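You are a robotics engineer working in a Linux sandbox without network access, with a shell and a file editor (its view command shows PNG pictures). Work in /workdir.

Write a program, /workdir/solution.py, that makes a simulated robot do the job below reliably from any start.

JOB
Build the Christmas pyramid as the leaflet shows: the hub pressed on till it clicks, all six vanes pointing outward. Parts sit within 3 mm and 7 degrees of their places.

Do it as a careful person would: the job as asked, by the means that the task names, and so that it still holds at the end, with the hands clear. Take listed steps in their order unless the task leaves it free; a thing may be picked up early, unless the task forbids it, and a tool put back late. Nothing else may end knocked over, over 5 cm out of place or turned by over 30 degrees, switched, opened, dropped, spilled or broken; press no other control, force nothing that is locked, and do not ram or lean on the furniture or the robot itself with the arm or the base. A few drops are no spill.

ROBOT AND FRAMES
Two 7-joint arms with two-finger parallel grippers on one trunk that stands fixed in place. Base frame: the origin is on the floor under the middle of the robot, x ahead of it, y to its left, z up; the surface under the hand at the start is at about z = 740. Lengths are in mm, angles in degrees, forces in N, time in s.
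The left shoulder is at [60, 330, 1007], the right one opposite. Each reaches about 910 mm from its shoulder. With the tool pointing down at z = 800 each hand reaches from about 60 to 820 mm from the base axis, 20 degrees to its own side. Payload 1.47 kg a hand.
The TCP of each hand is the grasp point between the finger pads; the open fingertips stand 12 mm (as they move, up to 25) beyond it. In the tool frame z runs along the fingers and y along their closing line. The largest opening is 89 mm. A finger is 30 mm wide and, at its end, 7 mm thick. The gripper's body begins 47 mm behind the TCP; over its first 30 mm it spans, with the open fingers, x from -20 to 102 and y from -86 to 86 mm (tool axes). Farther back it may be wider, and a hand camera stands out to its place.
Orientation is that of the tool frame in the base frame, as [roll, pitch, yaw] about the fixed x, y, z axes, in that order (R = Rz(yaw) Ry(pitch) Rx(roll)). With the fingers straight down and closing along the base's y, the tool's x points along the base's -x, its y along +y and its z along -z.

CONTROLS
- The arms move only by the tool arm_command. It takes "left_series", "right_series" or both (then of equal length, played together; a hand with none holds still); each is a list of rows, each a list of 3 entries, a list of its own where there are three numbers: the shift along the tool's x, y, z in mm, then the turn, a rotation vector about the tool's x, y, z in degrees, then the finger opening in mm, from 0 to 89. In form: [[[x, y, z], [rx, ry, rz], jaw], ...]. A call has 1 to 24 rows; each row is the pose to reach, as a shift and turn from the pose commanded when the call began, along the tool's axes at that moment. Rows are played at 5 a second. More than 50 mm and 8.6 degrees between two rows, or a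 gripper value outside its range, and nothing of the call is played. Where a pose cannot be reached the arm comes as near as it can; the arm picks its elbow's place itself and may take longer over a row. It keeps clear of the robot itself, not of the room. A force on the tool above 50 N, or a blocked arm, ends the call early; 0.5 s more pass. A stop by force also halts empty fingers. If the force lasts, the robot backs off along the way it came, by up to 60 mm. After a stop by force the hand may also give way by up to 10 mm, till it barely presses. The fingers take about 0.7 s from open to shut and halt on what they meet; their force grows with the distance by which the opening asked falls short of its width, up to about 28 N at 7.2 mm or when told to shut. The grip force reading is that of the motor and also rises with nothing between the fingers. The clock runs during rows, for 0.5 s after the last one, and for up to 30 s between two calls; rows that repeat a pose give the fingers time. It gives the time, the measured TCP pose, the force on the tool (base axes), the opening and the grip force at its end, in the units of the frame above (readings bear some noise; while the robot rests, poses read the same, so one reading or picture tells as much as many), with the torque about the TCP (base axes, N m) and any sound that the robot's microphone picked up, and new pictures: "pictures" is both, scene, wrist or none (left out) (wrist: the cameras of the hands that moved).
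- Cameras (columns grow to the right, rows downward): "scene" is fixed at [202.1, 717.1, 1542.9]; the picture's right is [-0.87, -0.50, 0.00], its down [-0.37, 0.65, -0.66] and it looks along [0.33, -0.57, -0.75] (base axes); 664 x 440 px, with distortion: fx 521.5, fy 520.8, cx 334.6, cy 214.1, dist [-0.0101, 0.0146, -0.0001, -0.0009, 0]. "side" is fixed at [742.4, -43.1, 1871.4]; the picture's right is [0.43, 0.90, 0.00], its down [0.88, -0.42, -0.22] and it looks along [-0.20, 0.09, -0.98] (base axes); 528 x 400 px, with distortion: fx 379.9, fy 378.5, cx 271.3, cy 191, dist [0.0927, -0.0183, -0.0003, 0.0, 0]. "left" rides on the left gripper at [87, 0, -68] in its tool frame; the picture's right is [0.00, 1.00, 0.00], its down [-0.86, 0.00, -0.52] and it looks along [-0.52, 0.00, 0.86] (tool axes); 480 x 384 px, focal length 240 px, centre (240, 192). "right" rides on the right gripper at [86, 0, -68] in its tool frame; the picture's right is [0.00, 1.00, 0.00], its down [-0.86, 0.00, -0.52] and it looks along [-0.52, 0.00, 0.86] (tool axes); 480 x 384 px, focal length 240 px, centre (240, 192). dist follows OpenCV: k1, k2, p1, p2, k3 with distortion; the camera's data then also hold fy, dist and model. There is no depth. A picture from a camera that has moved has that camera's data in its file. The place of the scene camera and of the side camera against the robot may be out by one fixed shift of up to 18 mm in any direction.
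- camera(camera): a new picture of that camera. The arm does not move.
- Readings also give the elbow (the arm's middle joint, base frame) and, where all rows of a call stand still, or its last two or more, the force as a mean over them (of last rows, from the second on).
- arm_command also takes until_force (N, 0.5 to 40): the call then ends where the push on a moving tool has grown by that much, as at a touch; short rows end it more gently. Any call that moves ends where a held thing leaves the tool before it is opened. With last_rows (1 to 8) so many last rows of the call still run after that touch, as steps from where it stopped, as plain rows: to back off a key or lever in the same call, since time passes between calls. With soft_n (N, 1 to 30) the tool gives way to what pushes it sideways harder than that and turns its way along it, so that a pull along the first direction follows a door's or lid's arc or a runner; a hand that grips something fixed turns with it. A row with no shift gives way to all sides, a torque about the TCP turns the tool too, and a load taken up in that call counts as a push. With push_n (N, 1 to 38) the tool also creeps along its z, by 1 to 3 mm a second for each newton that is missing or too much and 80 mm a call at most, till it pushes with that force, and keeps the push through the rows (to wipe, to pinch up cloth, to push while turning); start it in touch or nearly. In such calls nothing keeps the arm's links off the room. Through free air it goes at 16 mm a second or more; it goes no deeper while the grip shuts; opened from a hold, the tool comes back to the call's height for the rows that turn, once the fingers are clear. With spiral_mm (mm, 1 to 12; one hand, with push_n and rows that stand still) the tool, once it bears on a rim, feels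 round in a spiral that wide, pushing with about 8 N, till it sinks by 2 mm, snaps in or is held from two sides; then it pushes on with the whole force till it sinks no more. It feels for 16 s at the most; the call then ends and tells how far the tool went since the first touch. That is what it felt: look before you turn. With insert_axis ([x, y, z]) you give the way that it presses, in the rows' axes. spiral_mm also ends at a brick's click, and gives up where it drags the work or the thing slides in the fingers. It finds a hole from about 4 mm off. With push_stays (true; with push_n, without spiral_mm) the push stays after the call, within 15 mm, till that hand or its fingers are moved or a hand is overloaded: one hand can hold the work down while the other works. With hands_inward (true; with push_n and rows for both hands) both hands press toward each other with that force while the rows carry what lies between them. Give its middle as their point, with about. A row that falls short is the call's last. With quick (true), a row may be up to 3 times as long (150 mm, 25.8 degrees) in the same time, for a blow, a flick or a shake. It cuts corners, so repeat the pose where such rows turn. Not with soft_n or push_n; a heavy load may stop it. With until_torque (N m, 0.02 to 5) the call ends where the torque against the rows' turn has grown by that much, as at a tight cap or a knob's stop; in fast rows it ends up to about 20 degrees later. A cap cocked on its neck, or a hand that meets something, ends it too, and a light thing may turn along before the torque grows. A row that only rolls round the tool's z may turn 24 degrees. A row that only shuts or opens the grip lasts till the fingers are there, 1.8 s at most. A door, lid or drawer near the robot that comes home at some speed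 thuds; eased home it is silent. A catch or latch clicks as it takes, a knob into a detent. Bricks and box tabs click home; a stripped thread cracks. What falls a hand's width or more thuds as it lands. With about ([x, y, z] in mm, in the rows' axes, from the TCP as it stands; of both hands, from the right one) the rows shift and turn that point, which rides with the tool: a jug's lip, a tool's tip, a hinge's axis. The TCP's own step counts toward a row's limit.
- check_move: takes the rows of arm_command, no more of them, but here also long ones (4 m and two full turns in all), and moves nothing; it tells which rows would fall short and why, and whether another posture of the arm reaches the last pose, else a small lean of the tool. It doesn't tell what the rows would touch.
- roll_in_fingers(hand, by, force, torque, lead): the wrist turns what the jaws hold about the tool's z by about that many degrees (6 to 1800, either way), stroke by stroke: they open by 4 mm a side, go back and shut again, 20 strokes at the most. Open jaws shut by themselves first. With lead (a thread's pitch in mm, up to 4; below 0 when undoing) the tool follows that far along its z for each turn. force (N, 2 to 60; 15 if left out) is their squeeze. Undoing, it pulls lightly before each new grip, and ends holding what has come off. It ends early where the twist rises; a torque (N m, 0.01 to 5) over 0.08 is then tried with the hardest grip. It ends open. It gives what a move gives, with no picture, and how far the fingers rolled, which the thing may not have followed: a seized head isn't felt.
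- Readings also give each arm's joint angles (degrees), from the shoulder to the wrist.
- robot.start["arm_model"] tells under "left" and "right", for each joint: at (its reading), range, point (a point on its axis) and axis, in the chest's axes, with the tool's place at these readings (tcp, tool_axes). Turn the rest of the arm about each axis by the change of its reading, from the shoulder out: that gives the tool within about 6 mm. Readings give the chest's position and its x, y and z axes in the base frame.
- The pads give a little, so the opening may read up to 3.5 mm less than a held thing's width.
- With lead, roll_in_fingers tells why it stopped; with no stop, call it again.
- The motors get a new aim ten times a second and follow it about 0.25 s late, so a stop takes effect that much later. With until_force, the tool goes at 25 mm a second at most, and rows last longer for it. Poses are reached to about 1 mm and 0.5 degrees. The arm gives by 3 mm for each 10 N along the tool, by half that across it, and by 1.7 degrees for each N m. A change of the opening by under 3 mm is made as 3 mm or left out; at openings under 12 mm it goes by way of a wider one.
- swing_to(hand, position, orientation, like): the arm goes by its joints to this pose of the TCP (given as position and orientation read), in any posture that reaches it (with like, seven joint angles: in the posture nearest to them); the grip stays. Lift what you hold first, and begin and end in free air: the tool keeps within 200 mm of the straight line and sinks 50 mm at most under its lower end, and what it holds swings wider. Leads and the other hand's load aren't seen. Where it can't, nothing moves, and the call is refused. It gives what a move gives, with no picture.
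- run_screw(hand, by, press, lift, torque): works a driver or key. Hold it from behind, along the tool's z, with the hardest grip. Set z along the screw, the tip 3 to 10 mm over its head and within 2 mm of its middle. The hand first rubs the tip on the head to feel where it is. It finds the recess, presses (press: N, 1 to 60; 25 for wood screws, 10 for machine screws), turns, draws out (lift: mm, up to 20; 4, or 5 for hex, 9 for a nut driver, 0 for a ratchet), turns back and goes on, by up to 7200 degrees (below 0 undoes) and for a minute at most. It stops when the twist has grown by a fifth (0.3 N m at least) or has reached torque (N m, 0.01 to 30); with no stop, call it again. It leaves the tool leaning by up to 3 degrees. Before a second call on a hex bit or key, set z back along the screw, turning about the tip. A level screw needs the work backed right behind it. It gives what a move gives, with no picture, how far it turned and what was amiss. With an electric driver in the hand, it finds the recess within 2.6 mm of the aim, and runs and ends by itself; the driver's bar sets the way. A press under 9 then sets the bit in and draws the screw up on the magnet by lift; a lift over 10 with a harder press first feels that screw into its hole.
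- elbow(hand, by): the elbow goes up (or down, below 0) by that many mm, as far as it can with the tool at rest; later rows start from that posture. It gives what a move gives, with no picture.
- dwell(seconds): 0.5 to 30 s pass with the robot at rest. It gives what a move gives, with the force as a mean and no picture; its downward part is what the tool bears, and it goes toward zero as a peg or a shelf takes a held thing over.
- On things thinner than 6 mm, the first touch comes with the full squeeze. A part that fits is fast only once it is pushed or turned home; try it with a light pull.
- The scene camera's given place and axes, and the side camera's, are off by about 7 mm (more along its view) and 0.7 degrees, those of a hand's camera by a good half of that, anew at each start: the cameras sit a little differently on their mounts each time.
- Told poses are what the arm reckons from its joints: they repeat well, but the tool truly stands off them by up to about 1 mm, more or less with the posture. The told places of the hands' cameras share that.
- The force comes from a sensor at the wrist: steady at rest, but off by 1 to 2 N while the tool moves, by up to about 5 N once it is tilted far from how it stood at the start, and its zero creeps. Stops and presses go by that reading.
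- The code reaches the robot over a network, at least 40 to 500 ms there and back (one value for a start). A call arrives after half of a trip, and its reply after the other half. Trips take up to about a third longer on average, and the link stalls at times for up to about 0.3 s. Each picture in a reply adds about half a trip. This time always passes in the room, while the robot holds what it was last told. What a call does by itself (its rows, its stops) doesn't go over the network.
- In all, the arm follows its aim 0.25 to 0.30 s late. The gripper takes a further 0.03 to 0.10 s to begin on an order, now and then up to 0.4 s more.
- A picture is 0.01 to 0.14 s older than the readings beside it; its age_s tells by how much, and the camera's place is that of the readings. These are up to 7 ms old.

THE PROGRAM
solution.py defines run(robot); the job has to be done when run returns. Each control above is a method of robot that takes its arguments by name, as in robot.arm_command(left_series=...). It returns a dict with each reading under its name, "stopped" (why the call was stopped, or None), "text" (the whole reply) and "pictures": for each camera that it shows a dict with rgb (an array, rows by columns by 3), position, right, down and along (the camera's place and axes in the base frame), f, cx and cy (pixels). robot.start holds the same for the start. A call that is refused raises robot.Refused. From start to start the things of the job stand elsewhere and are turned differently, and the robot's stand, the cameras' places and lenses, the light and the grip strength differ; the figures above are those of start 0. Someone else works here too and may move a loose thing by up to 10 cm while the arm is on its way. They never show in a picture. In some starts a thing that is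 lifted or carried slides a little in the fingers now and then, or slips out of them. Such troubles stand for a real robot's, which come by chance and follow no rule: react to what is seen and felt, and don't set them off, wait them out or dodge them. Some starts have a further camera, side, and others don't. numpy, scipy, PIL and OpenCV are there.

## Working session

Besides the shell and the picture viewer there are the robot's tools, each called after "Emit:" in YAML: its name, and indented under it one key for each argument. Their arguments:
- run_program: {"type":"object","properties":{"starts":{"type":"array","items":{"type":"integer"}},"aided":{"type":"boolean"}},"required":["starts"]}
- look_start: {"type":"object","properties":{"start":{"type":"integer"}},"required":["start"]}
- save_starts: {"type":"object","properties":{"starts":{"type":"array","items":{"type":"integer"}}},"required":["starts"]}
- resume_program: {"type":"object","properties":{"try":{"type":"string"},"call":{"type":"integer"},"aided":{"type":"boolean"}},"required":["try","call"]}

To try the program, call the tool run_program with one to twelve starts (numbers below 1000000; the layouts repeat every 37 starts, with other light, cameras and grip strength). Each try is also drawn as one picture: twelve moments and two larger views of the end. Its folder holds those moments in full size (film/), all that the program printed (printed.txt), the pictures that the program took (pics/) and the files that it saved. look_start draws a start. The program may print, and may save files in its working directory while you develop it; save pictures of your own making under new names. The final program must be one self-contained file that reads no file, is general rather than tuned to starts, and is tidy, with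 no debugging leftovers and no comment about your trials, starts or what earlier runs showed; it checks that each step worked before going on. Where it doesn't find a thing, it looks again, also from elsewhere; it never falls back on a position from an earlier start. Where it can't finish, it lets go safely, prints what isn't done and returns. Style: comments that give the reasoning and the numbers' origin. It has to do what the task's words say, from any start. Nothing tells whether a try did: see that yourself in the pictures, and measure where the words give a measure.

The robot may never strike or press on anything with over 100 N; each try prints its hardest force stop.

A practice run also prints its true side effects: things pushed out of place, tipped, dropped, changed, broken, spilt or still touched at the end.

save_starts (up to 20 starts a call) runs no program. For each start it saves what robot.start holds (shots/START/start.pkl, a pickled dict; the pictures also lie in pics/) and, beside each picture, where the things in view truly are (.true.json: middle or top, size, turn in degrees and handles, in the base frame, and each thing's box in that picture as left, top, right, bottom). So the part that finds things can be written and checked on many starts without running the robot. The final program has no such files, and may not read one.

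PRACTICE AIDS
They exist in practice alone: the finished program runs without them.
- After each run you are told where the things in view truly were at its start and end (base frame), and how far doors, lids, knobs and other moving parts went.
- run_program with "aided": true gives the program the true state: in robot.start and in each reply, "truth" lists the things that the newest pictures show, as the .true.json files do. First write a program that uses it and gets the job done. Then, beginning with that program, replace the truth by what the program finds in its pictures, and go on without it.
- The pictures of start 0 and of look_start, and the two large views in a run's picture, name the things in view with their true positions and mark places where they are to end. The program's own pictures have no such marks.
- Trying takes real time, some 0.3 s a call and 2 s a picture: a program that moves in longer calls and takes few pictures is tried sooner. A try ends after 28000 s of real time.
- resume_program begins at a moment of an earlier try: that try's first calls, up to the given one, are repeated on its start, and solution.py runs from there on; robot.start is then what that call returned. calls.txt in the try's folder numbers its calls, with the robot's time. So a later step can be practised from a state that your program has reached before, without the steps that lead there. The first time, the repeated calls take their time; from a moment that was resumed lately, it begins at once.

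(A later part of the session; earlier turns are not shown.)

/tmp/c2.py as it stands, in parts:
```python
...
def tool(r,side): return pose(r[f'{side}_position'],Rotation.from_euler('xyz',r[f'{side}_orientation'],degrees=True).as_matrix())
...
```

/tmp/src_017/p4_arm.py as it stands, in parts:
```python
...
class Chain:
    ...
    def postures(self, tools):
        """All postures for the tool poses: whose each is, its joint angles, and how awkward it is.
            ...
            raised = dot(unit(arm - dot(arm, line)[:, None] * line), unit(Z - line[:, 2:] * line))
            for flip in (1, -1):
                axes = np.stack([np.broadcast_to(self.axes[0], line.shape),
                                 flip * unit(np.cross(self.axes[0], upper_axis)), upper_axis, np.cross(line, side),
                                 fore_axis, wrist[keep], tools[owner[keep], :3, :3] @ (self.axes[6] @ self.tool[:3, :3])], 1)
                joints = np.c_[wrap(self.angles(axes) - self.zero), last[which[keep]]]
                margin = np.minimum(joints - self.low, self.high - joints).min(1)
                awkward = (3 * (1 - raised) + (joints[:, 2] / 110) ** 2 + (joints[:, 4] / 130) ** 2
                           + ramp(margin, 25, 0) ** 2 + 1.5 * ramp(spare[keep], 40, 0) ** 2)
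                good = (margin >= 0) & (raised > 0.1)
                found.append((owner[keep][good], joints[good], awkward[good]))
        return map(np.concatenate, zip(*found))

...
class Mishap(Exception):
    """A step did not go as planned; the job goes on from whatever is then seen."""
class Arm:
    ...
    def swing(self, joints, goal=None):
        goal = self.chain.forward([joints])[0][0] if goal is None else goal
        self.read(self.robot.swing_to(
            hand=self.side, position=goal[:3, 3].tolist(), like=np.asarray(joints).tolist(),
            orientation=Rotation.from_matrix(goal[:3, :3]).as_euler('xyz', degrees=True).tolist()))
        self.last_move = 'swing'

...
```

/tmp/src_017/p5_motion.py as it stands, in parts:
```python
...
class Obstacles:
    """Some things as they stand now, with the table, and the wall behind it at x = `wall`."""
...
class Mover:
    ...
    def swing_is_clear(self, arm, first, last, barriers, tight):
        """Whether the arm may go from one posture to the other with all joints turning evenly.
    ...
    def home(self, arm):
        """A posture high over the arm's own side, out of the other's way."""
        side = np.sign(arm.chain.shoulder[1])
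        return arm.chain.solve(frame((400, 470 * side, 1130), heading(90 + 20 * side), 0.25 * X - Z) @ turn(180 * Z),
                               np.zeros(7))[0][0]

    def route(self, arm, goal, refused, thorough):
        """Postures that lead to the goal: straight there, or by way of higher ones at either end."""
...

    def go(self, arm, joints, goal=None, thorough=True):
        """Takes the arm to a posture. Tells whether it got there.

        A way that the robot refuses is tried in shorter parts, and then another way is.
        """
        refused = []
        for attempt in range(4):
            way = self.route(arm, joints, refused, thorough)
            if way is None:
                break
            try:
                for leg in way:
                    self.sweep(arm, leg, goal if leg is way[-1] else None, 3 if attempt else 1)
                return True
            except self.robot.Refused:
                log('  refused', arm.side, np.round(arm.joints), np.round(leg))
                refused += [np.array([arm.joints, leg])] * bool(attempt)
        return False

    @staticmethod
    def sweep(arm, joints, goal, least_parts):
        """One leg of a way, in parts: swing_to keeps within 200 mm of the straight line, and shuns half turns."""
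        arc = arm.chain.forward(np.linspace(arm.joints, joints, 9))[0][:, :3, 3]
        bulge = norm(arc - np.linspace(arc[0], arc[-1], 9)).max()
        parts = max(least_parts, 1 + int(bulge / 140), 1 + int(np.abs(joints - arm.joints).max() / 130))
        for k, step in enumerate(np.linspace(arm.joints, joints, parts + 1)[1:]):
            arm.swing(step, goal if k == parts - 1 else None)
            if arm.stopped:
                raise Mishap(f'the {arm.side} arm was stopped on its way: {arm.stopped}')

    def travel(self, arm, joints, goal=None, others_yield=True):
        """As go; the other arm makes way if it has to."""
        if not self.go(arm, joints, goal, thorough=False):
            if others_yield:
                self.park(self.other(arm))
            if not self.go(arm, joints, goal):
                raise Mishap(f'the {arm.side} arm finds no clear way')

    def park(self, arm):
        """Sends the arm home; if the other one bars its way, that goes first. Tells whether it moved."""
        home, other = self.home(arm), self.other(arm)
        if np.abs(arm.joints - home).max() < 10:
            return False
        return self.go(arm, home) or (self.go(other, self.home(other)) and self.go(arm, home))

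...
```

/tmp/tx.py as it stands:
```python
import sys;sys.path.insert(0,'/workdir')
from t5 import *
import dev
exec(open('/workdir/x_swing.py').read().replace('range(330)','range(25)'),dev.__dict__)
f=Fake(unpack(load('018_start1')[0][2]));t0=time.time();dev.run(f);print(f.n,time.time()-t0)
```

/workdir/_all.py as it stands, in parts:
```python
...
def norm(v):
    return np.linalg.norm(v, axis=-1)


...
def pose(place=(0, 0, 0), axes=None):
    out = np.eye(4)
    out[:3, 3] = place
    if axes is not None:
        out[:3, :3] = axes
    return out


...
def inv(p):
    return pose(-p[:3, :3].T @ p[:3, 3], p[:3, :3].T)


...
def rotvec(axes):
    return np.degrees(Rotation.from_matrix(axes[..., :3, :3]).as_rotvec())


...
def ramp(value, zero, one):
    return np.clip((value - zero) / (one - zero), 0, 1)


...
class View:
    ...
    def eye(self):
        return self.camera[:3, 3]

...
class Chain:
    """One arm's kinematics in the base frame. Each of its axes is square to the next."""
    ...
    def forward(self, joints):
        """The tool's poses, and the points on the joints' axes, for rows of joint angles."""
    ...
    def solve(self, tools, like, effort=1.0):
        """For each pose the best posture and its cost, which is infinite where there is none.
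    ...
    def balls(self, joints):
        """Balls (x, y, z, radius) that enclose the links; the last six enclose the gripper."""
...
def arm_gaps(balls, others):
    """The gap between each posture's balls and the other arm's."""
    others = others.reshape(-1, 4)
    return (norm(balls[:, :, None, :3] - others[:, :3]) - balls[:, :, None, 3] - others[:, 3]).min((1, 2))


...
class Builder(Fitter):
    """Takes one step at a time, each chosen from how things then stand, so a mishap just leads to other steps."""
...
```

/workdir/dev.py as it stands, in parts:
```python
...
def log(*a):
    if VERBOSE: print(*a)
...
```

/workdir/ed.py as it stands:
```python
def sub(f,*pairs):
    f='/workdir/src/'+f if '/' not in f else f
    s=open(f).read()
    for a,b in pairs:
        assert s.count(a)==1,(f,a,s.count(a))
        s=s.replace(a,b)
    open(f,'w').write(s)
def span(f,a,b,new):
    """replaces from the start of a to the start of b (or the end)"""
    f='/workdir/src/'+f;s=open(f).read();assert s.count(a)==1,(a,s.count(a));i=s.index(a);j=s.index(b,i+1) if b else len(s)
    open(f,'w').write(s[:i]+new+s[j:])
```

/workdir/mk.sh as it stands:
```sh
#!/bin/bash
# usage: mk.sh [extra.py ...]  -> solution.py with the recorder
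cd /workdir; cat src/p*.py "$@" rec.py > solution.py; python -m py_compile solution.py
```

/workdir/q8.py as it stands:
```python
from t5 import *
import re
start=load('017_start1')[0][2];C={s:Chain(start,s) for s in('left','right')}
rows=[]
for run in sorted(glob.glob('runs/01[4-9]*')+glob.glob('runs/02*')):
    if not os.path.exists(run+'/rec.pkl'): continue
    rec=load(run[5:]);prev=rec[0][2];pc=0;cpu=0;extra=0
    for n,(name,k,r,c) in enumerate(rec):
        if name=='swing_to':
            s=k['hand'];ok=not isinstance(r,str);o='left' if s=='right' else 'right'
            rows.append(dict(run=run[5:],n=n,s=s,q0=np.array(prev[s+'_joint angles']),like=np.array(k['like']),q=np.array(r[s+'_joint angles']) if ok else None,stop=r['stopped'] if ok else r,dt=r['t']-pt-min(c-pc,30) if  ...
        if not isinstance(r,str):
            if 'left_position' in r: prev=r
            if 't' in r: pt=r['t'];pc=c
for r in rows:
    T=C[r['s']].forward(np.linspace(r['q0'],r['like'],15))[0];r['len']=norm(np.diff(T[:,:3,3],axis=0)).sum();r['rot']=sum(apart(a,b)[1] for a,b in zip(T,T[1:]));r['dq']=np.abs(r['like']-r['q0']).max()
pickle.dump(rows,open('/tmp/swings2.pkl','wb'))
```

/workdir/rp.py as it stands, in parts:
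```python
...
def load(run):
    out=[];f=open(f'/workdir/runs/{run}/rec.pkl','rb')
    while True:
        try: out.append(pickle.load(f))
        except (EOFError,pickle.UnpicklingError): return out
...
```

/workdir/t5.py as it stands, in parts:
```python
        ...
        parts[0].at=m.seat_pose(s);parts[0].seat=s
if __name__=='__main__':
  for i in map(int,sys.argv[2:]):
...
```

```bash
cd /workdir && export OMP_NUM_THREADS=1 OPENBLAS_NUM_THREADS=1; python q8.py; cat > q9.py <<'E'
from t5 import *
import re
rows=[r for r in pickle.load(open('/tmp/swings2.pkl','rb'))];start=load('017_start1')[0][2];C={s:Chain(start,s) for s in('left','right')}
for r in rows: r['bad']='REF' if r['q'] is None else 'STOP' if r['stop'] else 'DEV' if np.abs(r['q']-r['like'])[[1,5]].max()>4 else ''
if __name__=='__main__':
  X_=[r for r in rows if r['run'][:3]=='019']
  for lo,hi in((-100,-60),(-60,-50),(-50,-40),(-40,-30),(-30,0),(0,180)):
    print((lo,hi),[f"{sum(r['bad']=='DEV' for r in S)}+{sum(r['bad']=='REF' for r in S)}/{len(S)}" for a,b in((0,17),(17,27),(27,37),(37,52),(52,77),(77,200)) for S in [[r for r in X_ if lo<=r['like'][5]<hi and a<=r['dq']<b]]])
  for r in X_:
    if r['bad']=='DEV': print(re.sub(r'\s+',' ',f"{r['run'][9:]} {r['n']} {np.round(r['q0']).astype(int)} {np.round(r['like']).astype(int)} {np.round(r['q']).astype(int)} dq {r['dq']:.0f} len {r['len']:.0f} rot {r['rot']:.0f}"))
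E
python q9.py | head -60
```

```text
(-100, -60) ['0+0/7', '0+0/10', '0+0/3', '2+0/5', '2+0/9', '1+0/5']
(-60, -50) ['0+0/51', '1+0/57', '1+0/50', '6+0/64', '10+0/46', '8+0/40']
(-50, -40) ['0+0/77', '0+0/73', '0+0/70', '2+0/81', '3+0/51', '5+0/25']
(-40, -30) ['0+0/47', '0+0/44', '0+0/35', '1+0/26', '1+0/35', '0+0/16']
(-30, 0) ['0+0/8', '0+0/19', '0+0/26', '0+0/20', '0+0/21', '0+0/3']
(0, 180) ['0+0/10', '0+0/8', '0+0/8', '0+0/24', '0+0/38', '0+0/13']
1 5 [ 10 -4 -1 145 15 -32 -141] [ 57 38 -29 105 52 -56 -110] [ 43 13 -16 113 -133 51 54] dq 47 len 224 rot 50
1 15 [ -6 16 12 107 -84 -50 20] [ 57 21 -12 118 26 -49 109] [ -4 42 70 113 30 -65 64] dq 110 len 202 rot 166
1 22 [-12 24 5 88 -77 -49 -19] [-23 38 24 98 -64 -58 -15] [ 23 45 -43 92 -43 -81 9] dq 18 len 94 rot 37
1 61 [ 7 -8 13 134 -56 12 7] [ 60 32 -25 108 49 -58 -45] [ 48 8 -16 115 -134 51 121] dq 105 len 260 rot 82
1 65 [ 9 -8 12 135 -57 12 8] [-20 21 14 111 -58 -54 115] [ 29 29 -47 107 -51 -70 132] dq 107 len 227 rot 133
1 96 [ 46 -14 1 144 110 -50 -20] [ 28 20 12 131 0 -56 55] [-22 66 90 128 17 -64 -16] dq 110 len 410 rot 74
1 109 [ 9 12 5 116 25 -24 4] [ 59 32 -24 108 49 -57 -44] [ 44 8 -12 115 -135 50 122] dq 50 len 205 rot 53
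1 113 [ 11 11 2 117 23 -24 7] [ 38 33 -1 105 5 -61 -25] [ 28 14 9 107 -175 44 151] dq 37 len 345 rot 64
1 138 [ 18 2 -11 124 -11 -1 118] [ 49 28 -17 103 39 -34 71] [ 29 28 10 100 44 -39 55] dq 50 len 241 rot 33
1 148 [-19 -2 61 104 2 37 55] [-49 29 57 116 -48 -42 150] [-30 2 37 115 130 39 -1] dq 95 len 356 rot 104
1 153 [-15 -1 47 106 -11 26 32] [-16 41 57 115 -20 -37 -43] [-25 55 77 116 0 -35 -77] dq 75 len 141 rot 69
1 181 [ 4 8 14 123 -9 -35 31] [ 67 36 -29 105 49 -58 70] [ 45 33 0 103 45 -66 59] dq 62 len 140 rot 68
1 243 [ 20 -24 3 144 -14 22 0] [ 50 19 -13 114 49 -53 15] [163 -52 -97 106 32 -82 -29] dq 75 len 239 rot 90
1 257 [ 54 8 -34 136 1 -47 45] [ 53 42 -28 99 51 -54 27] [ 78 32 -63 105 -128 36 -153] dq 50 len 118 rot 30
1 275 [ 36 17 -13 116 -29 -36 -54] [ 19 48 -1 61 -58 -47 -129] [ 2 30 36 80 121 29 37] dq 75 len 125 rot 107
1 286 [ 10 17 20 119 18 -50 33] [ -9 49 37 86 -57 -60 18] [ -16 21 40 104 132 59 -154] dq 75 len 128 rot 65
1 291 [-20 10 46 116 52 -49 12] [-19 49 33 83 -58 -55 108] [-28 24 42 100 129 51 -66] dq 110 len 261 rot 76
1 295 [-20 10 47 116 53 -49 11] [ 11 31 11 96 -11 -53 -99] [ -4 16 28 95 170 36 81] dq 110 len 248 rot 159
1 321 [ -6 20 18 85 -111 -32 17] [ 46 23 -12 107 -1 -43 -71] [ -28 39 81 98 -162 28 48] dq 110 len 201 rot 40
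1 327 [ 10 25 1 87 -44 -17 43] [-32 29 38 119 -31 -50 -32] [-11 25 12 117 -33 -55 -19] dq 75 len 185 rot 40
1 333 [ 37 -15 -4 124 61 -33 44] [ 12 -3 10 123 11 -40 22] [122 -30 -75 118 32 -51 -27] dq 50 len 87 rot 70
1 364 [ -10 -2 -12 118 -108 -51 -65] [ 36 22 -20 122 2 -60 24] [ 119 -51 -87 119 -171 44 138] dq 110 len 254 rot 167
1 390 [ 30 9 2 132 13 -43 12] [ 27 41 5 90 -7 -56 10] [-24 52 76 92 171 35 145] dq 41 len 150 rot 28
1 401 [ 39 3 -6 144 -10 -63 -15] [ 46 43 -4 86 39 -51 -25] [ 41 25 -6 92 -142 38 152] dq 58 len 233 rot 36
2 10 [ 9 19 -1 98 -83 -31 66] [ 33 17 -19 121 -33 -45 37] [ 74 57 -89 112 -36 -69 89] dq 50 len 57 rot 21
2 79 [ 42 -6 -5 128 49 -17 9] [ 19 31 8 96 -31 -45 -101] [ 5 20 30 92 150 25 78] dq 110 len 200 rot 177
2 152 [ 25 28 4 99 39 -34 75] [ 42 36 -11 103 29 -53 110] [ 21 37 18 102 29 -58 94] dq 35 len 93 rot 21
2 163 [-51 9 52 110 -88 -41 3] [-19 15 34 115 -51 -48 78] [-111 -35 103 108 -43 -73 113] dq 75 len 103 rot 111
2 206 [ 39 18 -10 126 13 -34 -11] [ 52 49 -24 77 63 -56 -39] [ 46 22 -17 98 -127 55 136] dq 50 len 168 rot 45
2 214 [ 32 20 1 111 -18 -33 -49] [ 50 47 -22 79 57 -55 -41] [ 43 22 -15 97 -132 52 134] dq 75 len 228 rot 74
2 227 [10 29 22 89 14 -7 30] [-33 30 34 116 -63 -58 20] [ -5 2 8 125 124 57 -142] dq 77 len 255 rot 70
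2 247 [-44 -28 66 122 -71 23 -52] [-31 29 37 113 -44 -52 -14] [114 -40 -91 108 139 20 152] dq 75 len 193 rot 131
2 253 [-13 8 37 100 -45 -15 -74] [ -6 25 35 117 -41 -62 -55] [126 -40 -81 116 139 29 109] dq 48 len 158 rot 54
2 257 [-11 8 34 98 -51 -15 -68] [ -3 44 26 88 -67 -56 -140] [-38 61 93 100 98 12 27] dq 72 len 179 rot 70
2 342 [ 15 8 18 111 -25 5 -23] [ -6 25 35 117 -41 -62 -55] [127 -41 -81 116 139 28 108] dq 68 len 125 rot 63
4 13 [ 38 5 -11 148 -6 -46 -100] [ 7 31 21 110 -50 -54 -50] [ 74 69 -85 100 -19 -88 10] dq 50 len 183 rot 47
4 71 [ -8 19 -15 116 -71 -43 -90] [ 32 42 -9 86 15 -49 20] [-122 -34 135 85 -165 30 -144] dq 110 len 371 rot 170
4 86 [ 31 -9 -26 140 -82 -33 17] [ 47 12 -17 135 -7 -53 79] [ 95 42 -84 132 -22 -61 126] dq 75 len 143 rot 115
4 117 [ 12 0 1 123 -23 6 83] [ 42 15 -4 130 -2 -64 90] [-46 -29 79 126 174 42 -58] dq 70 len 289 rot 59
4 121 [ 4 0 9 123 -23 6 83] [ 78 -2 -22 145 40 -58 80] [ 132 60 -111 150 -18 -43 172] dq 75 len 302 rot 59
4 228 [ 15 -21 1 141 31 -17 -33] [-25 36 16 89 -66 -61 10] [ -55 17 55 107 116 49 -170] dq 97 len 254 rot 58
4 319 [ 0 -33 2 144 15 5 103] [-26 24 27 115 -69 -58 0] [ -62 70 95 104 -166 -10 62] dq 103 len 301 rot 173
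4 350 [ 54 15 -17 131 33 -57 -19] [ 15 38 9 76 -77 -54 -110] [ 54 54 -64 71 -42 -79 -88] dq 110 len 279 rot 172
```

```bash
cd /workdir && export OMP_NUM_THREADS=1 OPENBLAS_NUM_THREADS=1; cat > q10.py <<'E'
from q9 import *
def jac(c,q):
    T=c.forward(q+np.vstack([np.zeros(7),0.01*np.eye(7)]))[0]
    return np.array([np.r_[(t[:3,3]-T[0][:3,3])/1000,np.radians(rotvec(t@inv(T[0])))] for t in T[1:]]).T/np.radians(.01)
def dls(c,q,goal,lam=0.05):
    q=q.copy()
    for _ in range(100):
        T=c.forward([q])[0][0];e=np.r_[(goal[:3,3]-T[:3,3])/1000,np.radians(rotvec(goal@inv(T)))]
        if np.abs(e).max()<1e-4: break
        J=jac(c,q);d=J.T@np.linalg.solve(J@J.T+lam**2*np.eye(6),e);q+=np.degrees(d*min(1,.3/np.abs(d).max()))
    return q
if __name__=='__main__':
  out=[]
  for r in rows:
    if r['q'] is None or r['stop'] or r['like'][5]>-10: continue
    c=C[r['s']];T,p=c.forward([r['like']]);cur=dls(c,r['q0'],T[0]);a=norm(r['q']-r['like']);b=norm(cur-r['like']);d=norm(r['q']-cur)
    J=jac(c,r['like']);u,s,v=np.linalg.svd(J)
    out.append((a,b,d,s[-1],T[0][2,2],p[0,5,2],r['like'],v[-1],r['bad'],r['dq']))
  pickle.dump(out,open('/tmp/o.pkl','wb'))
  im=np.full((700,1400,3),255,np.uint8)
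  for a,b,d,s,tz,wz,q,nv,bad,dq in out:
    if b<12 or abs(q[1])<10: continue
    col=(0,160,0) if a<0.4*b and a<8 else (0,0,255)
    cv2.circle(im,(int(20+s*4000),int(20+(q[5]+75)*9)),3,col,-1)
    cv2.circle(im,(int(1100+tz*300),int(20+(q[5]+75)*9)),3,col,-1)
  cv2.imwrite('v/a.png',im)
E
python q10.py
```

```text
(no output)
```

View /workdir/v/a.png

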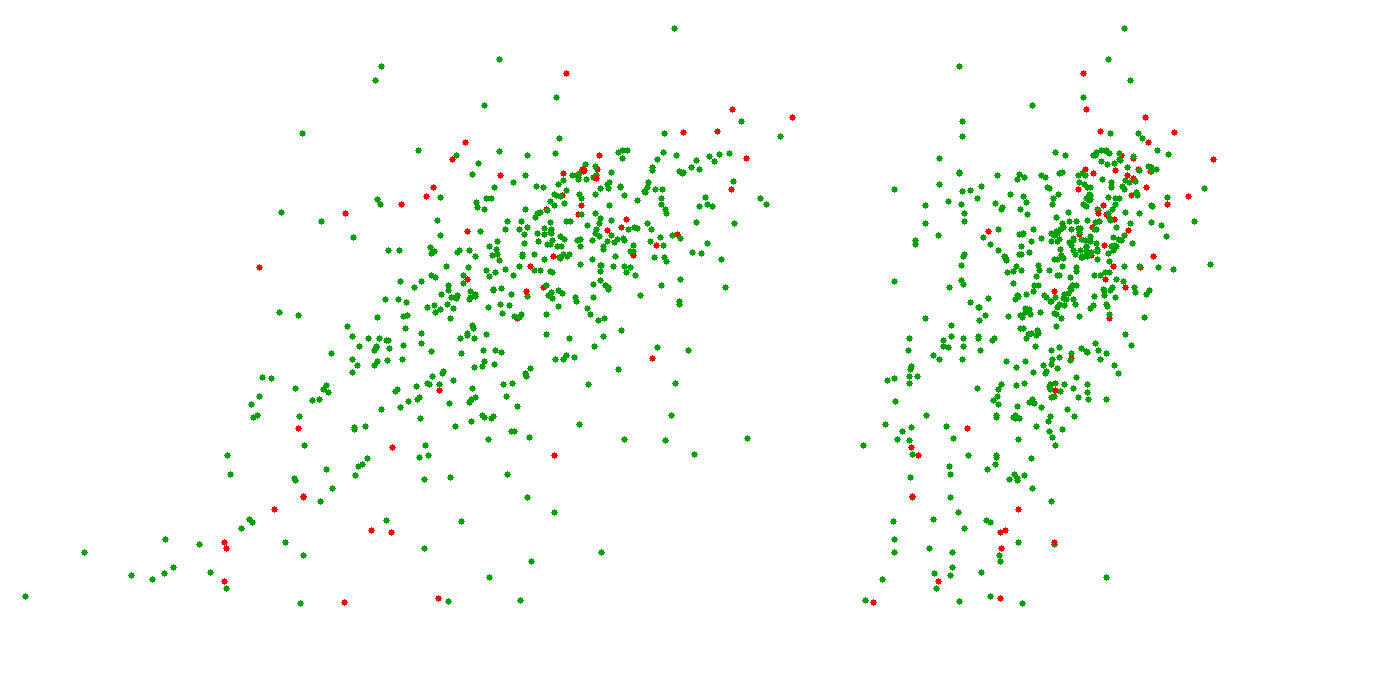

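```bash
cd /workdir && export OMP_NUM_THREADS=1 OPENBLAS_NUM_THREADS=1; cat > q11.py <<'E'
from q9 import *
im=np.full((800,1600,3),255,np.uint8)
def P(x,y,o=0): return int(o+400+x*2),int(400-y*2)
for o in (0,800):
  for g in range(-200,201,50): cv2.line(im,P(g,-200,o),P(g,200,o),(220,220,220));cv2.line(im,P(-200,g,o),P(200,g,o),(220,220,220));cv2.putText(im,str(g),P(g,-195,o),0,.4,(0,0,0));cv2.putText(im,str(g),P(-198,g,o),0,.4,(0,0,0))
for bad in (0,1):
  for r in rows:
    if bool(r['bad'])!=bad or (r['stop'] and 'held thing' in r['stop']): continue
    c=C[r['s']]
    for q,col in ((r['like'],{'':(0,160,0),'REF':(255,0,0)}.get(r['bad'],(0,0,255))),(r['q'],(0,0,0)))[:1+(r['bad']=='DEV')]:
        T,p=c.forward(np.linspace(r['q0'],q,11));low=T[[0,-1],2,3].min()
        cv2.circle(im,P(p[:,5,2].min()-low,p[:,5,2].min()-p[0,5,2]),2+bad,col,-1)
        cv2.circle(im,P(p[:,5,2].min()-T[-1,2,3],p[:,5,2].min()-p[0,5,2],800),2+bad,col,-1)
cv2.imwrite('v/a.png',im)
E
python q11.py
```

```text
(no output)
```

View /workdir/v/a.png

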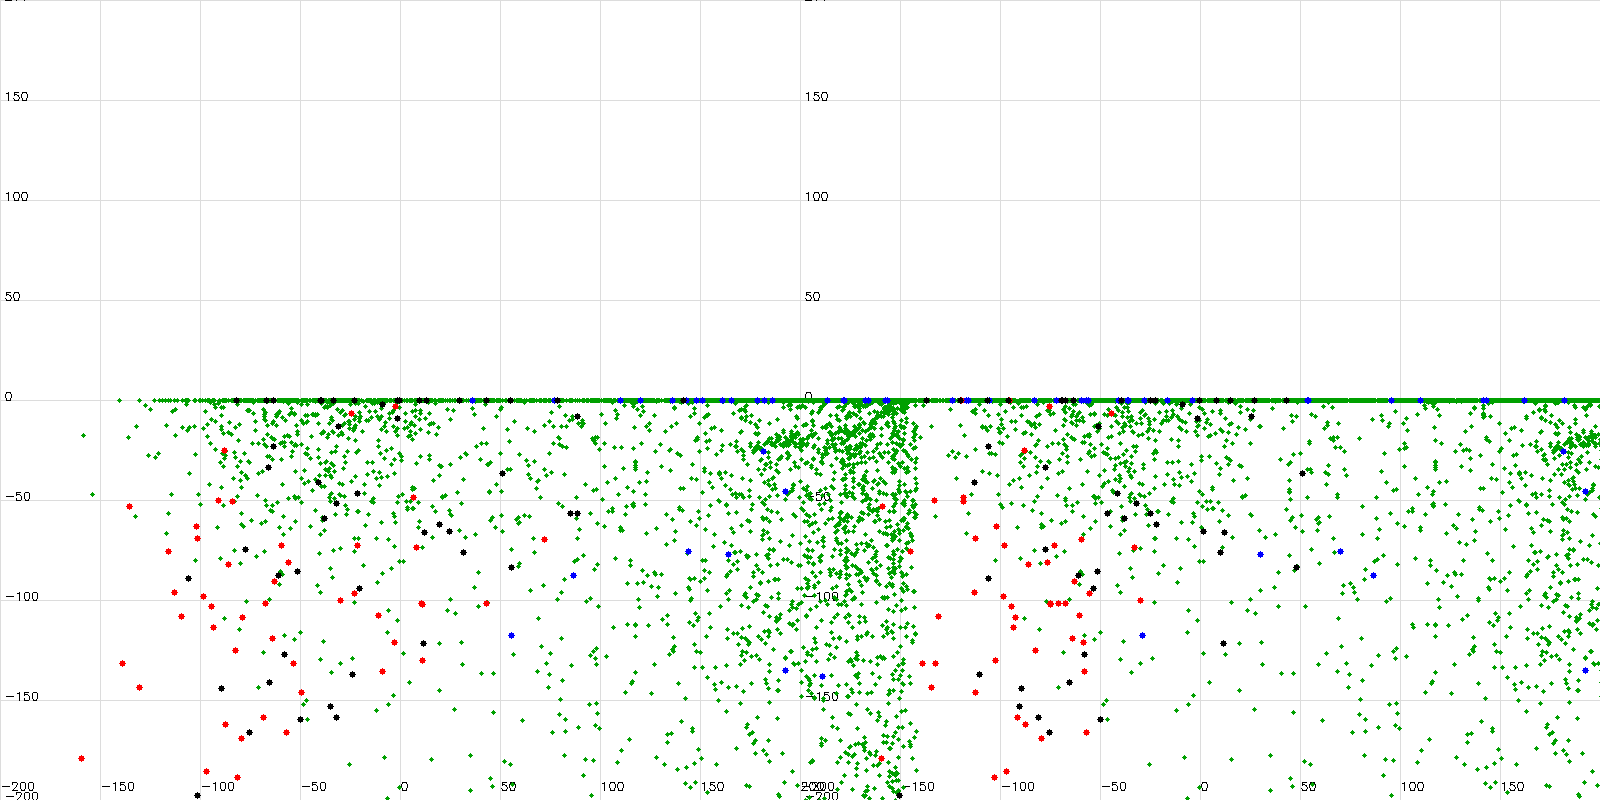

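```bash
cd /workdir && export OMP_NUM_THREADS=1 OPENBLAS_NUM_THREADS=1; cat > q12.py <<'E'
from q9 import *
S=[]
for r in rows:
    if r['stop'] and 'held thing' in r['stop']: continue
    c=C[r['s']];o='left' if r['s']=='right' else 'right'
    for q,lab in ((r['like'],r['bad']),(r['q'],'got'))[:1+(r['bad']=='DEV')]:
        way=np.linspace(r['q0'],q,11);T,p=c.forward(way)
        if lab and lab!='got' and arm_gaps(c.balls(way),C[o].balls(r['oq'])).min()<60: continue
        S.append((lab,T,p,r))
pickle.dump(S,open('/tmp/S.pkl','wb'))
lab=np.array([s[0] for s in S]);T=np.array([s[1] for s in S]);p=np.array([s[2] for s in S])
c=C['right'];print(np.round(c.points-c.shoulder),np.round(c.axes,2),np.round(c.tool[:3,3]-c.shoulder))
bad=(lab=='DEV')|(lab=='STOP');good=(lab=='')|(lab=='got')
def auc(m):
    th=np.sort(m[bad]);return [(round(t),int((m[good]<=t).sum())) for t in th[(np.array([.3,.5,.7,.8,.9,.95,1])*(len(th)-1)).astype(int)]]
z=T[:,:,2,3];w=p[:,:,5,2];print(bad.sum(),good.sum())
ax=lambda d:(T[:,:,2,3]-d*T[:,:,2,2])
for name,m in dict(
 a=w.min(1)-np.minimum(w[:,0],z[:,-1]),
 b=w.min(1)-np.minimum(np.minimum(w[:,0],z[:,0]),z[:,-1]),
 **{f'c{d}':w.min(1)-np.minimum(w[:,0],ax(d)[:,-1]) for d in (50,100,150,200,260)},
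 **{f'd{d}':w.min(1)-np.min([w[:,0],ax(d)[:,-1],ax(d)[:,0],z[:,0],z[:,-1]],0) for d in (50,100,150,200,260)},
 ).items(): print(name,auc(m))
E
python q12.py
```

```text
[[   0.    0.    0.]
 [  -0.    0.    0.]
 [  -0.   -0.  293.]
 [  52.    0.  293.]
 [ -25.    0.  636.]
 [ -25.    0.  636.]
 [-101.    0.  733.]] [[ 0.  0.  1.]
 [ 0.  1.  0.]
 [-0. -0.  1.]
 [ 0.  1.  0.]
 [-0. -0.  1.]
 [ 0.  1. -0.]
 [-0.  0.  1.]] [-101.    0.  882.]
50 5534
a [(-93, 2), (-75, 14), (-58, 33), (-51, 56), (-30, 158), (-3, 432), (0, 1291)]
b [(-81, 4), (-59, 29), (-25, 171), (-3, 396), (8, 907), (11, 925), (72, 1285)]
c50 [(-88, 5), (-74, 15), (-61, 32), (-53, 53), (-37, 126), (-3, 483), (0, 1561)]
c100 [(-84, 6), (-73, 16), (-63, 28), (-53, 56), (-45, 101), (-3, 519), (0, 1874)]
c150 [(-79, 10), (-71, 17), (-66, 25), (-55, 64), (-49, 102), (-3, 602), (0, 2267)]
c200 [(-76, 9), (-72, 15), (-67, 33), (-61, 51), (-49, 142), (-3, 738), (0, 2879)]
c260 [(-72, 59), (-69, 89), (-63, 138), (-59, 173), (-49, 302), (-3, 1769), (0, 4608)]
d50 [(-80, 5), (-59, 29), (-25, 169), (-3, 394), (8, 905), (11, 921), (72, 1285)]
d100 [(-78, 6), (-59, 28), (-25, 169), (-3, 391), (8, 894), (11, 910), (72, 1285)]
d150 [(-76, 8), (-59, 27), (-25, 169), (-3, 391), (8, 884), (11, 901), (72, 1285)]
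d200 [(-73, 7), (-59, 27), (-25, 168), (-3, 391), (8, 884), (11, 900), (72, 1285)]
d260 [(-68, 10), (-57, 33), (-25, 168), (-3, 391), (8, 884), (11, 900), (72, 1271)]
```

```bash
cd /workdir && export OMP_NUM_THREADS=1 OPENBLAS_NUM_THREADS=1; cat > q13.py <<'E'
from q9 import *
S=pickle.load(open('/tmp/S.pkl','rb'))
out=[]
for lab,T,p,r in S:
    z=T[:,2,3];w=p[:,5,2];a=w.min()-min(w[0],z[-1])
    if (lab in('DEV','STOP') and a>-62) or (lab in('','got') and a<-72):
        out.append((lab,a,re.sub(r'\s+',' ',f"{lab or 'ok'} {r['run'][1:3]}_{r['run'][9:]} {r['n']} a {a:.0f} tcp {z[0]:.0f} {z.min():.0f} {z[-1]:.0f} w {w[0]:.0f} {w.min():.0f} {w[-1]:.0f} wx {p[0,5,0]:.0f} {p[-1,5,0]:.0f} el {p[0,3,2]:.0f} {p[-1,3,2]:.0f} like {np.round(r['like']).astype(int)} dev {np.round(r['q']-r['like']).astype(int)}")))
for x in sorted(out): print(x[2])
E
python q13.py
```

```text
ok 18_1 55 a -88 tcp 1358 1178 1178 w 1199 1090 1090 wx 294 332 el 1305 1301 like [ 28 -1 7 140 -17 -54 76] dev [ 9 0 -9 0 0 0 0]
ok 19_2 337 a -80 tcp 1234 1162 1162 w 1140 1059 1059 wx 483 479 el 1267 1240 like [ 31 28 0 106 -2 -50 65] dev [-2 0 3 0 0 0 -1]
ok 19_2 261 a -80 tcp 1315 1237 1237 w 1272 1157 1157 wx 462 448 el 1292 1267 like [ 27 19 10 102 8 -33 -41] dev [-1 0 1 0 0 0 0]
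ok 19_2 234 a -80 tcp 1196 1105 1105 w 1107 1025 1025 wx 530 545 el 1220 1217 like [ 0 35 18 102 -24 -47 20] dev [0 0 0 0 0 0 0]
ok 19_1 205 a -79 tcp 1263 1151 1151 w 1140 1061 1061 wx 479 521 el 1280 1247 like [ -6 27 19 110 -18 -48 81] dev [-1 0 1 0 1 0 -1]
ok 19_2 121 a -77 tcp 1186 1142 1142 w 1166 1065 1065 wx 488 420 el 1287 1254 like [ 46 24 -9 112 40 -53 23] dev [-2 0 2 0 -1 0 0]
ok 19_1 382 a -75 tcp 1252 1207 1207 w 1200 1125 1125 wx 535 509 el 1251 1269 like [ 13 18 1 109 -36 -47 -2] dev [-1 0 1 0 0 0 -1]
DEV 19_4 121 a -60 tcp 1087 1087 1136 w 1183 1076 1076 wx 432 235 el 1300 1302 like [ 78 -2 -22 145 40 -58 80] dev [ 54 62 -89 5 -58 15 92]
DEV 19_1 65 a -59 tcp 1022 1022 1153 w 1164 1094 1094 wx 370 517 el 1304 1261 like [-20 21 14 111 -58 -54 115] dev [ 49 8 -61 -4 7 -16 17]
DEV 18_1 35 a -58 tcp 1041 1014 1097 w 1160 1038 1038 wx 616 330 el 1218 1275 like [ 43 15 3 130 0 -51 65] dev [-57 51 93 -5 23 -13 -82]
DEV 19_1 96 a -58 tcp 1015 1015 1064 w 1142 1006 1006 wx 257 360 el 1304 1265 like [ 28 20 12 131 0 -56 55] dev [-49 46 78 -3 17 -8 -71]
DEV 19_4 319 a -57 tcp 1189 1122 1122 w 1231 1065 1065 wx 293 509 el 1282 1256 like [-26 24 27 115 -69 -58 0] dev [-36 46 68 -11 -98 48 62]
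DEV 19_4 86 a -55 tcp 1062 1062 1095 w 1136 1039 1039 wx 378 374 el 1304 1283 like [ 47 12 -17 135 -7 -53 79] dev [ 48 30 -66 -3 -15 -8 46]
DEV 19_1 286 a -53 tcp 1171 1171 1194 w 1089 1036 1036 wx 438 593 el 1274 1169 like [ -9 49 37 86 -57 -60 18] dev [ -7 -27 3 18 189 119 -172]
DEV 19_2 214 a -51 tcp 1131 1131 1165 w 1098 1047 1047 wx 445 521 el 1265 1171 like [ 50 47 -22 79 57 -55 -41] dev [ -7 -25 7 17 -188 106 175]
DEV 19_1 390 a -50 tcp 1113 1113 1155 w 1073 1022 1022 wx 377 528 el 1288 1192 like [ 27 41 5 90 -7 -56 10] dev [-51 11 71 1 178 91 135]
DEV 19_4 71 a -49 tcp 1031 1031 1156 w 1086 1037 1037 wx 471 558 el 1268 1189 like [ 32 42 -9 86 15 -49 20] dev [-154 -76 144 -1 -180 79 -165]
DEV 19_1 153 a -48 tcp 1181 1077 1077 w 1285 1029 1029 wx 397 449 el 1301 1209 like [-16 41 57 115 -20 -37 -43] dev [ -8 14 21 2 20 2 -34]
DEV 19_1 138 a -33 tcp 1076 1076 1117 w 1158 1084 1084 wx 444 461 el 1298 1242 like [ 49 28 -17 103 39 -34 71] dev [-20 0 27 -3 6 -5 -16]
DEV 19_2 10 a -30 tcp 1116 1106 1106 w 1176 1076 1076 wx 541 467 el 1266 1273 like [ 33 17 -19 121 -33 -45 37] dev [ 42 40 -70 -8 -2 -24 52]
DEV 19_1 401 a -25 tcp 1155 1117 1117 w 1054 1029 1029 wx 326 463 el 1297 1185 like [ 46 43 -4 86 39 -51 -25] dev [ -5 -18 -2 6 -182 88 177]
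DEV 19_4 13 a -3 tcp 1024 1024 1097 w 1025 1021 1023 wx 330 487 el 1294 1231 like [ 7 31 21 110 -50 -54 -50] dev [ 67 38 -106 -10 31 -34 60]
DEV 19_1 275 a 0 tcp 1126 1126 1198 w 1103 1103 1121 wx 460 633 el 1273 1163 like [ 19 48 -1 61 -58 -47 -129] dev [-17 -18 37 19 179 76 166]
DEV 19_2 206 a 0 tcp 1030 1030 1159 w 1040 1040 1043 wx 414 522 el 1269 1163 like [ 52 49 -24 77 63 -56 -39] dev [ -6 -27 6 21 -190 111 176]
DEV 19_4 350 a 0 tcp 1103 1103 1173 w 1036 1036 1136 wx 361 588 el 1276 1206 like [ 15 38 9 76 -77 -54 -110] dev [ 39 16 -73 -6 36 -26 22]
STOP 17_35 1006 a -58 tcp 1041 1013 1097 w 1160 1038 1038 wx 616 330 el 1218 1275 like [ 43 15 3 130 0 -51 65] dev [-58 29 60 -18 16 22 -62]
got 19_4 121 a -150 tcp 1087 841 1136 w 1183 985 1116 wx 432 275 el 1300 1171 like [ 78 -2 -22 145 40 -58 80] dev [ 54 62 -89 5 -58 15 92]
got 18_1 5 a -110 tcp 954 836 1040 w 1067 930 1049 wx 503 386 el 1260 1012 like [-19 31 38 132 -21 -63 -10] dev [-28 59 59 3 30 9 -87]
got 18_1 35 a -90 tcp 1041 878 1097 w 1160 1007 1105 wx 616 279 el 1218 1128 like [ 43 15 3 130 0 -51 65] dev [-57 51 93 -5 23 -13 -82]
got 19_1 181 a -89 tcp 1169 1138 1138 w 1122 1033 1033 wx 443 413 el 1289 1225 like [ 67 36 -29 105 49 -58 70] dev [-22 -3 29 -2 -5 -8 -11]
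got 15_7 820 a -89 tcp 1008 847 972 w 1027 883 957 wx 353 334 el 1295 1051 like [-10 40 35 134 -40 -65 -50] dev [-33 40 44 8 24 23 -61]
got 19_1 96 a -81 tcp 1015 893 1064 w 1142 984 1065 wx 257 321 el 1304 1127 like [ 28 20 12 131 0 -56 55] dev [-49 46 78 -3 17 -8 -71]
got 19_1 327 a -75 tcp 1219 1108 1108 w 1199 1033 1033 wx 568 502 el 1252 1252 like [-32 29 38 119 -31 -50 -32] dev [ 21 -4 -27 -2 -3 -5 13]
got 19_2 152 a -75 tcp 1114 1094 1094 w 1091 1017 1017 wx 507 470 el 1240 1212 like [ 42 36 -11 103 29 -53 110] dev [-21 1 29 -2 0 -5 -16]
```

```bash
cd /workdir && export OMP_NUM_THREADS=1 OPENBLAS_NUM_THREADS=1; cat > e5.py <<'E'
from ed import *
span('p5_motion.py','    def go(self, arm','    def travel(','''    def go(self, arm, joints, goal=None, thorough=True):
        """Takes the arm to a posture. Tells whether it got there.

        A way that the robot refuses is tried in shorter parts, and then another way is.
        """
        refused = []
        for attempt in range(4):
            way = self.route(arm, joints, refused, thorough)
            if way is None:
                break
            try:
                for leg in way:
                    if not self.sweep(arm, leg, goal if leg is way[-1] else None, 3 if attempt else 1):
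                        break
                else:
                    return True
            except self.robot.Refused:
                log('  refused', arm.side, np.round(arm.joints), np.round(leg))
                refused += [np.array([arm.joints, leg])] * bool(attempt)
        return False

    @staticmethod
    def sweep(arm, joints, goal, least_parts):
        """One leg of a way, in parts. Tells whether the arm has kept to the postures asked for.

        swing_to keeps within 200 mm of the straight line, and shuns half turns. Where the wrist is
        bent backward, it only keeps to a posture that is near, and not much lower at the wrist.
        """
        way = np.linspace(arm.joints, joints, 61)
        tools, points = arm.chain.forward(way)
        arc, degrees = tools[:, :3, 3], np.abs(joints - arm.joints).max()
        bulge = norm(arc - np.linspace(arc[0], arc[-1], 61)).max()
        short = np.maximum(degrees / 60 / 15, -np.diff(points[:, 5, 2]) / 25) * (way[1:, 5] < -15)
        parts = np.r_[0, np.cumsum(np.maximum(short, max(least_parts - 0.5, bulge / 140, degrees / 130) / 60))]
        for share in np.interp(np.linspace(0, parts[-1], int(parts[-1]) + 2), parts, np.linspace(0, 1, 61))[1:]:
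            step = way[0] + share * (joints - way[0])
            arm.swing(step, goal if share == 1 else None)
            if arm.stopped:
                raise Mishap(f'the {arm.side} arm was stopped on its way: {arm.stopped}')
            if norm(np.diff(arm.chain.balls([step, arm.joints]), axis=0)).max() > 45:
                log('  STRAYED', arm.side, np.round(step), np.round(arm.joints - step))
                return False
        return True

''')
sub('p4_arm.py',("""                           + ramp(margin, 25, 0) ** 2 +""","""                           + 0.8 * ramp(joints[:, 5], -25, -65) + ramp(margin, 25, 0) ** 2 +"""))
E
python e5.py; cat > x_swing.py <<'E'

def run(robot):
    m=Builder(robot);m.wall=900;m.keep_over=None;L,R=m.arms
    rnd=np.random.default_rng(int(abs(robot.start['right_position'][0]*10)))
    m.park(L);c=R.chain;ob=L.chain.balls(L.joints);O=Obstacles([],900,930)
    tools=np.array([pose((rnd.uniform(420,750),rnd.uniform(-400,130),rnd.uniform(1000,1200)),a) for a in Rotation.random(14000,random_state=1).as_matrix() if -0.4<a[2,2]<0.25])
    _,pool,cost=c.postures(tools);pool=pool[cost<3]
    def ok(a,b): return (b>=c.low).all() and (b<=c.high).all() and m.swing_is_clear(R,a,b,[O],[])
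    while robot.n<1400:
        for _ in range(300):
            lo,hi=[(-70,-50),(-70,-50),(-50,-30),(-30,40)][rnd.integers(4)]
            P=pool[(pool[:,5]>lo)&(pool[:,5]<hi)];q=P[rnd.integers(len(P))];d=np.abs(q-R.joints).max()
            if 5<d<120 and ok(R.joints,q): break
        else:
            m.go(R,m.home(R));continue
        try:
            if not m.sweep(R,q,None,1): m.go(R,m.home(R))
        except robot.Refused: continue
E
./mk.sh x_swing.py; sed -i "s/replace('range(330)','range(25)')/replace('1400','100')/" /tmp/tx.py;  python /tmp/tx.py 2>&1 | tail -3
python - <<'E'
from q9 import *
d=np.array([norm(np.diff(C[r['s']].balls([r['like'],r['q']]),axis=0)).max() for r in rows if r['q'] is not None and not r['bad']]);print(np.percentile(d,[50,90,99,99.9,100]))
d=np.array([norm(np.diff(C[r['s']].balls([r['like'],r['q']]),axis=0)).max() for r in rows if r['bad']=='DEV']);print(np.sort(d).round())
E
```

```text
106 0.3070557117462158
[ 1.8   3.79  7.77 16.67 42.39]
[ 40.  46.  52.  56.  66.  73.  95. 113. 121. 131. 134. 144. 146. 149. 150. 150. 151. 151. 151. 151. 151. 151. 151. 151. 151. 152. 152. 152. 152. 152. 152. 153. 154. 154. 157. 158. 161. 164. 165.
 171. 181. 195. 203. 217. 224. 235. 251. 255. 258. 271. 274.]
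```

```bash
cd /workdir && sed -i 's/arm.joints\]), axis=0)).max() > 45:/arm.joints]), axis=0)).max() > 25:/' src/p5_motion.py && ./mk.sh x_swing.py
```

```text
(no output)
```

Emit:
run_program:
  starts: [1,2]
  aided: true

```text
start 1: the program ran to its end; ended at 2285 s after 1402 calls; force stops 0; side effects: none; picture: runs/020_start1/film.png
truly, at the start (base frame, mm): pyramid base middle [716.0, -42.0, 760.0], turned -102.0 degrees; platter spindle middle [882.0, 252.0, 833.0], turned 71.0 degrees; little fir middle [606.0, 352.0, 770.0], turned 153.0 degrees; little fir middle [522.0, 164.0, 770.0], turned -160.0 degrees; little fir middle [746.0, 352.0, 770.0], turned -63.0 degrees; turned post middle [723.0, 210.0, 822.0], turned -90.0 degrees; turned post middle [723.0, 150.0, 822.0], turned -90.0 degrees; red bridge bar middle [562.0, -3.0, 748.0], turned -93.0 degrees; red candle middle [613.0, 270.0, 781.0], turned -90.0 degrees; red candle middle [613.0, 210.0, 781.0], turned -90.0 degrees; red candle middle [613.0, 150.0, 781.0], turned -90.0 degrees; red candle middle [668.0, 270.0, 781.0], turned -90.0 degrees; wooden vane middle [872.0, -44.0, 749.0], turned 83.0 degrees; wooden vane middle [758.0, -205.0, 759.0], turned -166.0 degrees; wooden vane middle [914.0, -381.0, 749.0], turned -91.0 degrees; wooden vane middle [703.0, -387.0, 768.0], turned -90.0 degrees
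truly, at the end (base frame, mm): pyramid base middle [716.0, -42.0, 760.0], turned -102.0 degrees; platter spindle middle [882.0, 252.0, 833.0], turned 71.0 degrees; little fir middle [606.0, 352.0, 770.0], turned 153.0 degrees; little fir middle [522.0, 164.0, 770.0], turned -160.0 degrees; little fir middle [746.0, 352.0, 770.0], turned -63.0 degrees; turned post middle [723.0, 210.0, 822.0], turned -90.0 degrees; turned post middle [723.0, 150.0, 822.0], turned -90.0 degrees; red bridge bar middle [562.0, -3.0, 748.0], turned -93.0 degrees; red candle middle [613.0, 270.0, 781.0], turned -90.0 degrees; red candle middle [613.0, 210.0, 781.0], turned -90.0 degrees; red candle middle [613.0, 150.0, 781.0], turned -90.0 degrees; red candle middle [668.0, 270.0, 781.0], turned -90.0 degrees; wooden vane middle [872.0, -44.0, 749.0], turned 83.0 degrees; wooden vane middle [758.0, -205.0, 759.0], turned -166.0 degrees; wooden vane middle [914.0, -381.0, 749.0], turned -91.0 degrees; wooden vane middle [703.0, -387.0, 768.0], turned -90.0 degrees

start 2: the program ran to its end; ended at 1755 s after 1403 calls; force stops 0; side effects: none; picture: runs/020_start2/film.png
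truly, at the start (base frame, mm): pyramid base middle [538.0, -6.0, 760.0], turned 158.0 degrees; platter spindle middle [644.0, 280.0, 833.0], turned 78.0 degrees; little fir middle [357.0, -134.0, 770.0], turned -145.0 degrees; little fir middle [347.0, 374.0, 770.0], turned -14.0 degrees; little fir middle [710.0, 190.0, 770.0], turned -10.0 degrees; turned post middle [483.0, 236.0, 822.0], turned -95.0 degrees; turned post middle [478.0, 176.0, 822.0], turned -95.0 degrees; red bridge bar middle [328.0, 32.0, 748.0], turned -64.0 degrees; red candle middle [379.0, 305.0, 781.0], turned -95.0 degrees; red candle middle [374.0, 245.0, 781.0], turned -95.0 degrees; red candle middle [368.0, 185.0, 781.0], turned -95.0 degrees; red candle middle [434.0, 300.0, 781.0], turned -95.0 degrees; wooden vane middle [453.0, -257.0, 768.0], turned -90.0 degrees; wooden vane middle [676.0, -417.0, 749.0], turned -171.0 degrees; wooden vane middle [583.0, -257.0, 768.0], turned -90.0 degrees; wooden vane middle [347.0, -404.0, 749.0], turned -136.0 degrees
truly, at the end (base frame, mm): pyramid base middle [538.0, -6.0, 760.0], turned 158.0 degrees; platter spindle middle [644.0, 280.0, 833.0], turned 78.0 degrees; little fir middle [357.0, -134.0, 770.0], turned -145.0 degrees; little fir middle [347.0, 374.0, 770.0], turned -14.0 degrees; little fir middle [710.0, 190.0, 770.0], turned -10.0 degrees; turned post middle [483.0, 236.0, 822.0], turned -95.0 degrees; turned post middle [478.0, 176.0, 822.0], turned -95.0 degrees; red bridge bar middle [328.0, 32.0, 748.0], turned -64.0 degrees; red candle middle [379.0, 305.0, 781.0], turned -95.0 degrees; red candle middle [374.0, 245.0, 781.0], turned -95.0 degrees; red candle middle [368.0, 185.0, 781.0], turned -95.0 degrees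; red candle middle [434.0, 300.0, 781.0], turned -95.0 degrees; wooden vane middle [453.0, -257.0, 768.0], turned -90.0 degrees; wooden vane middle [676.0, -417.0, 749.0], turned -171.0 degrees; wooden vane middle [583.0, -257.0, 768.0], turned -90.0 degrees; wooden vane middle [347.0, -404.0, 749.0], turned -136.0 degrees
```

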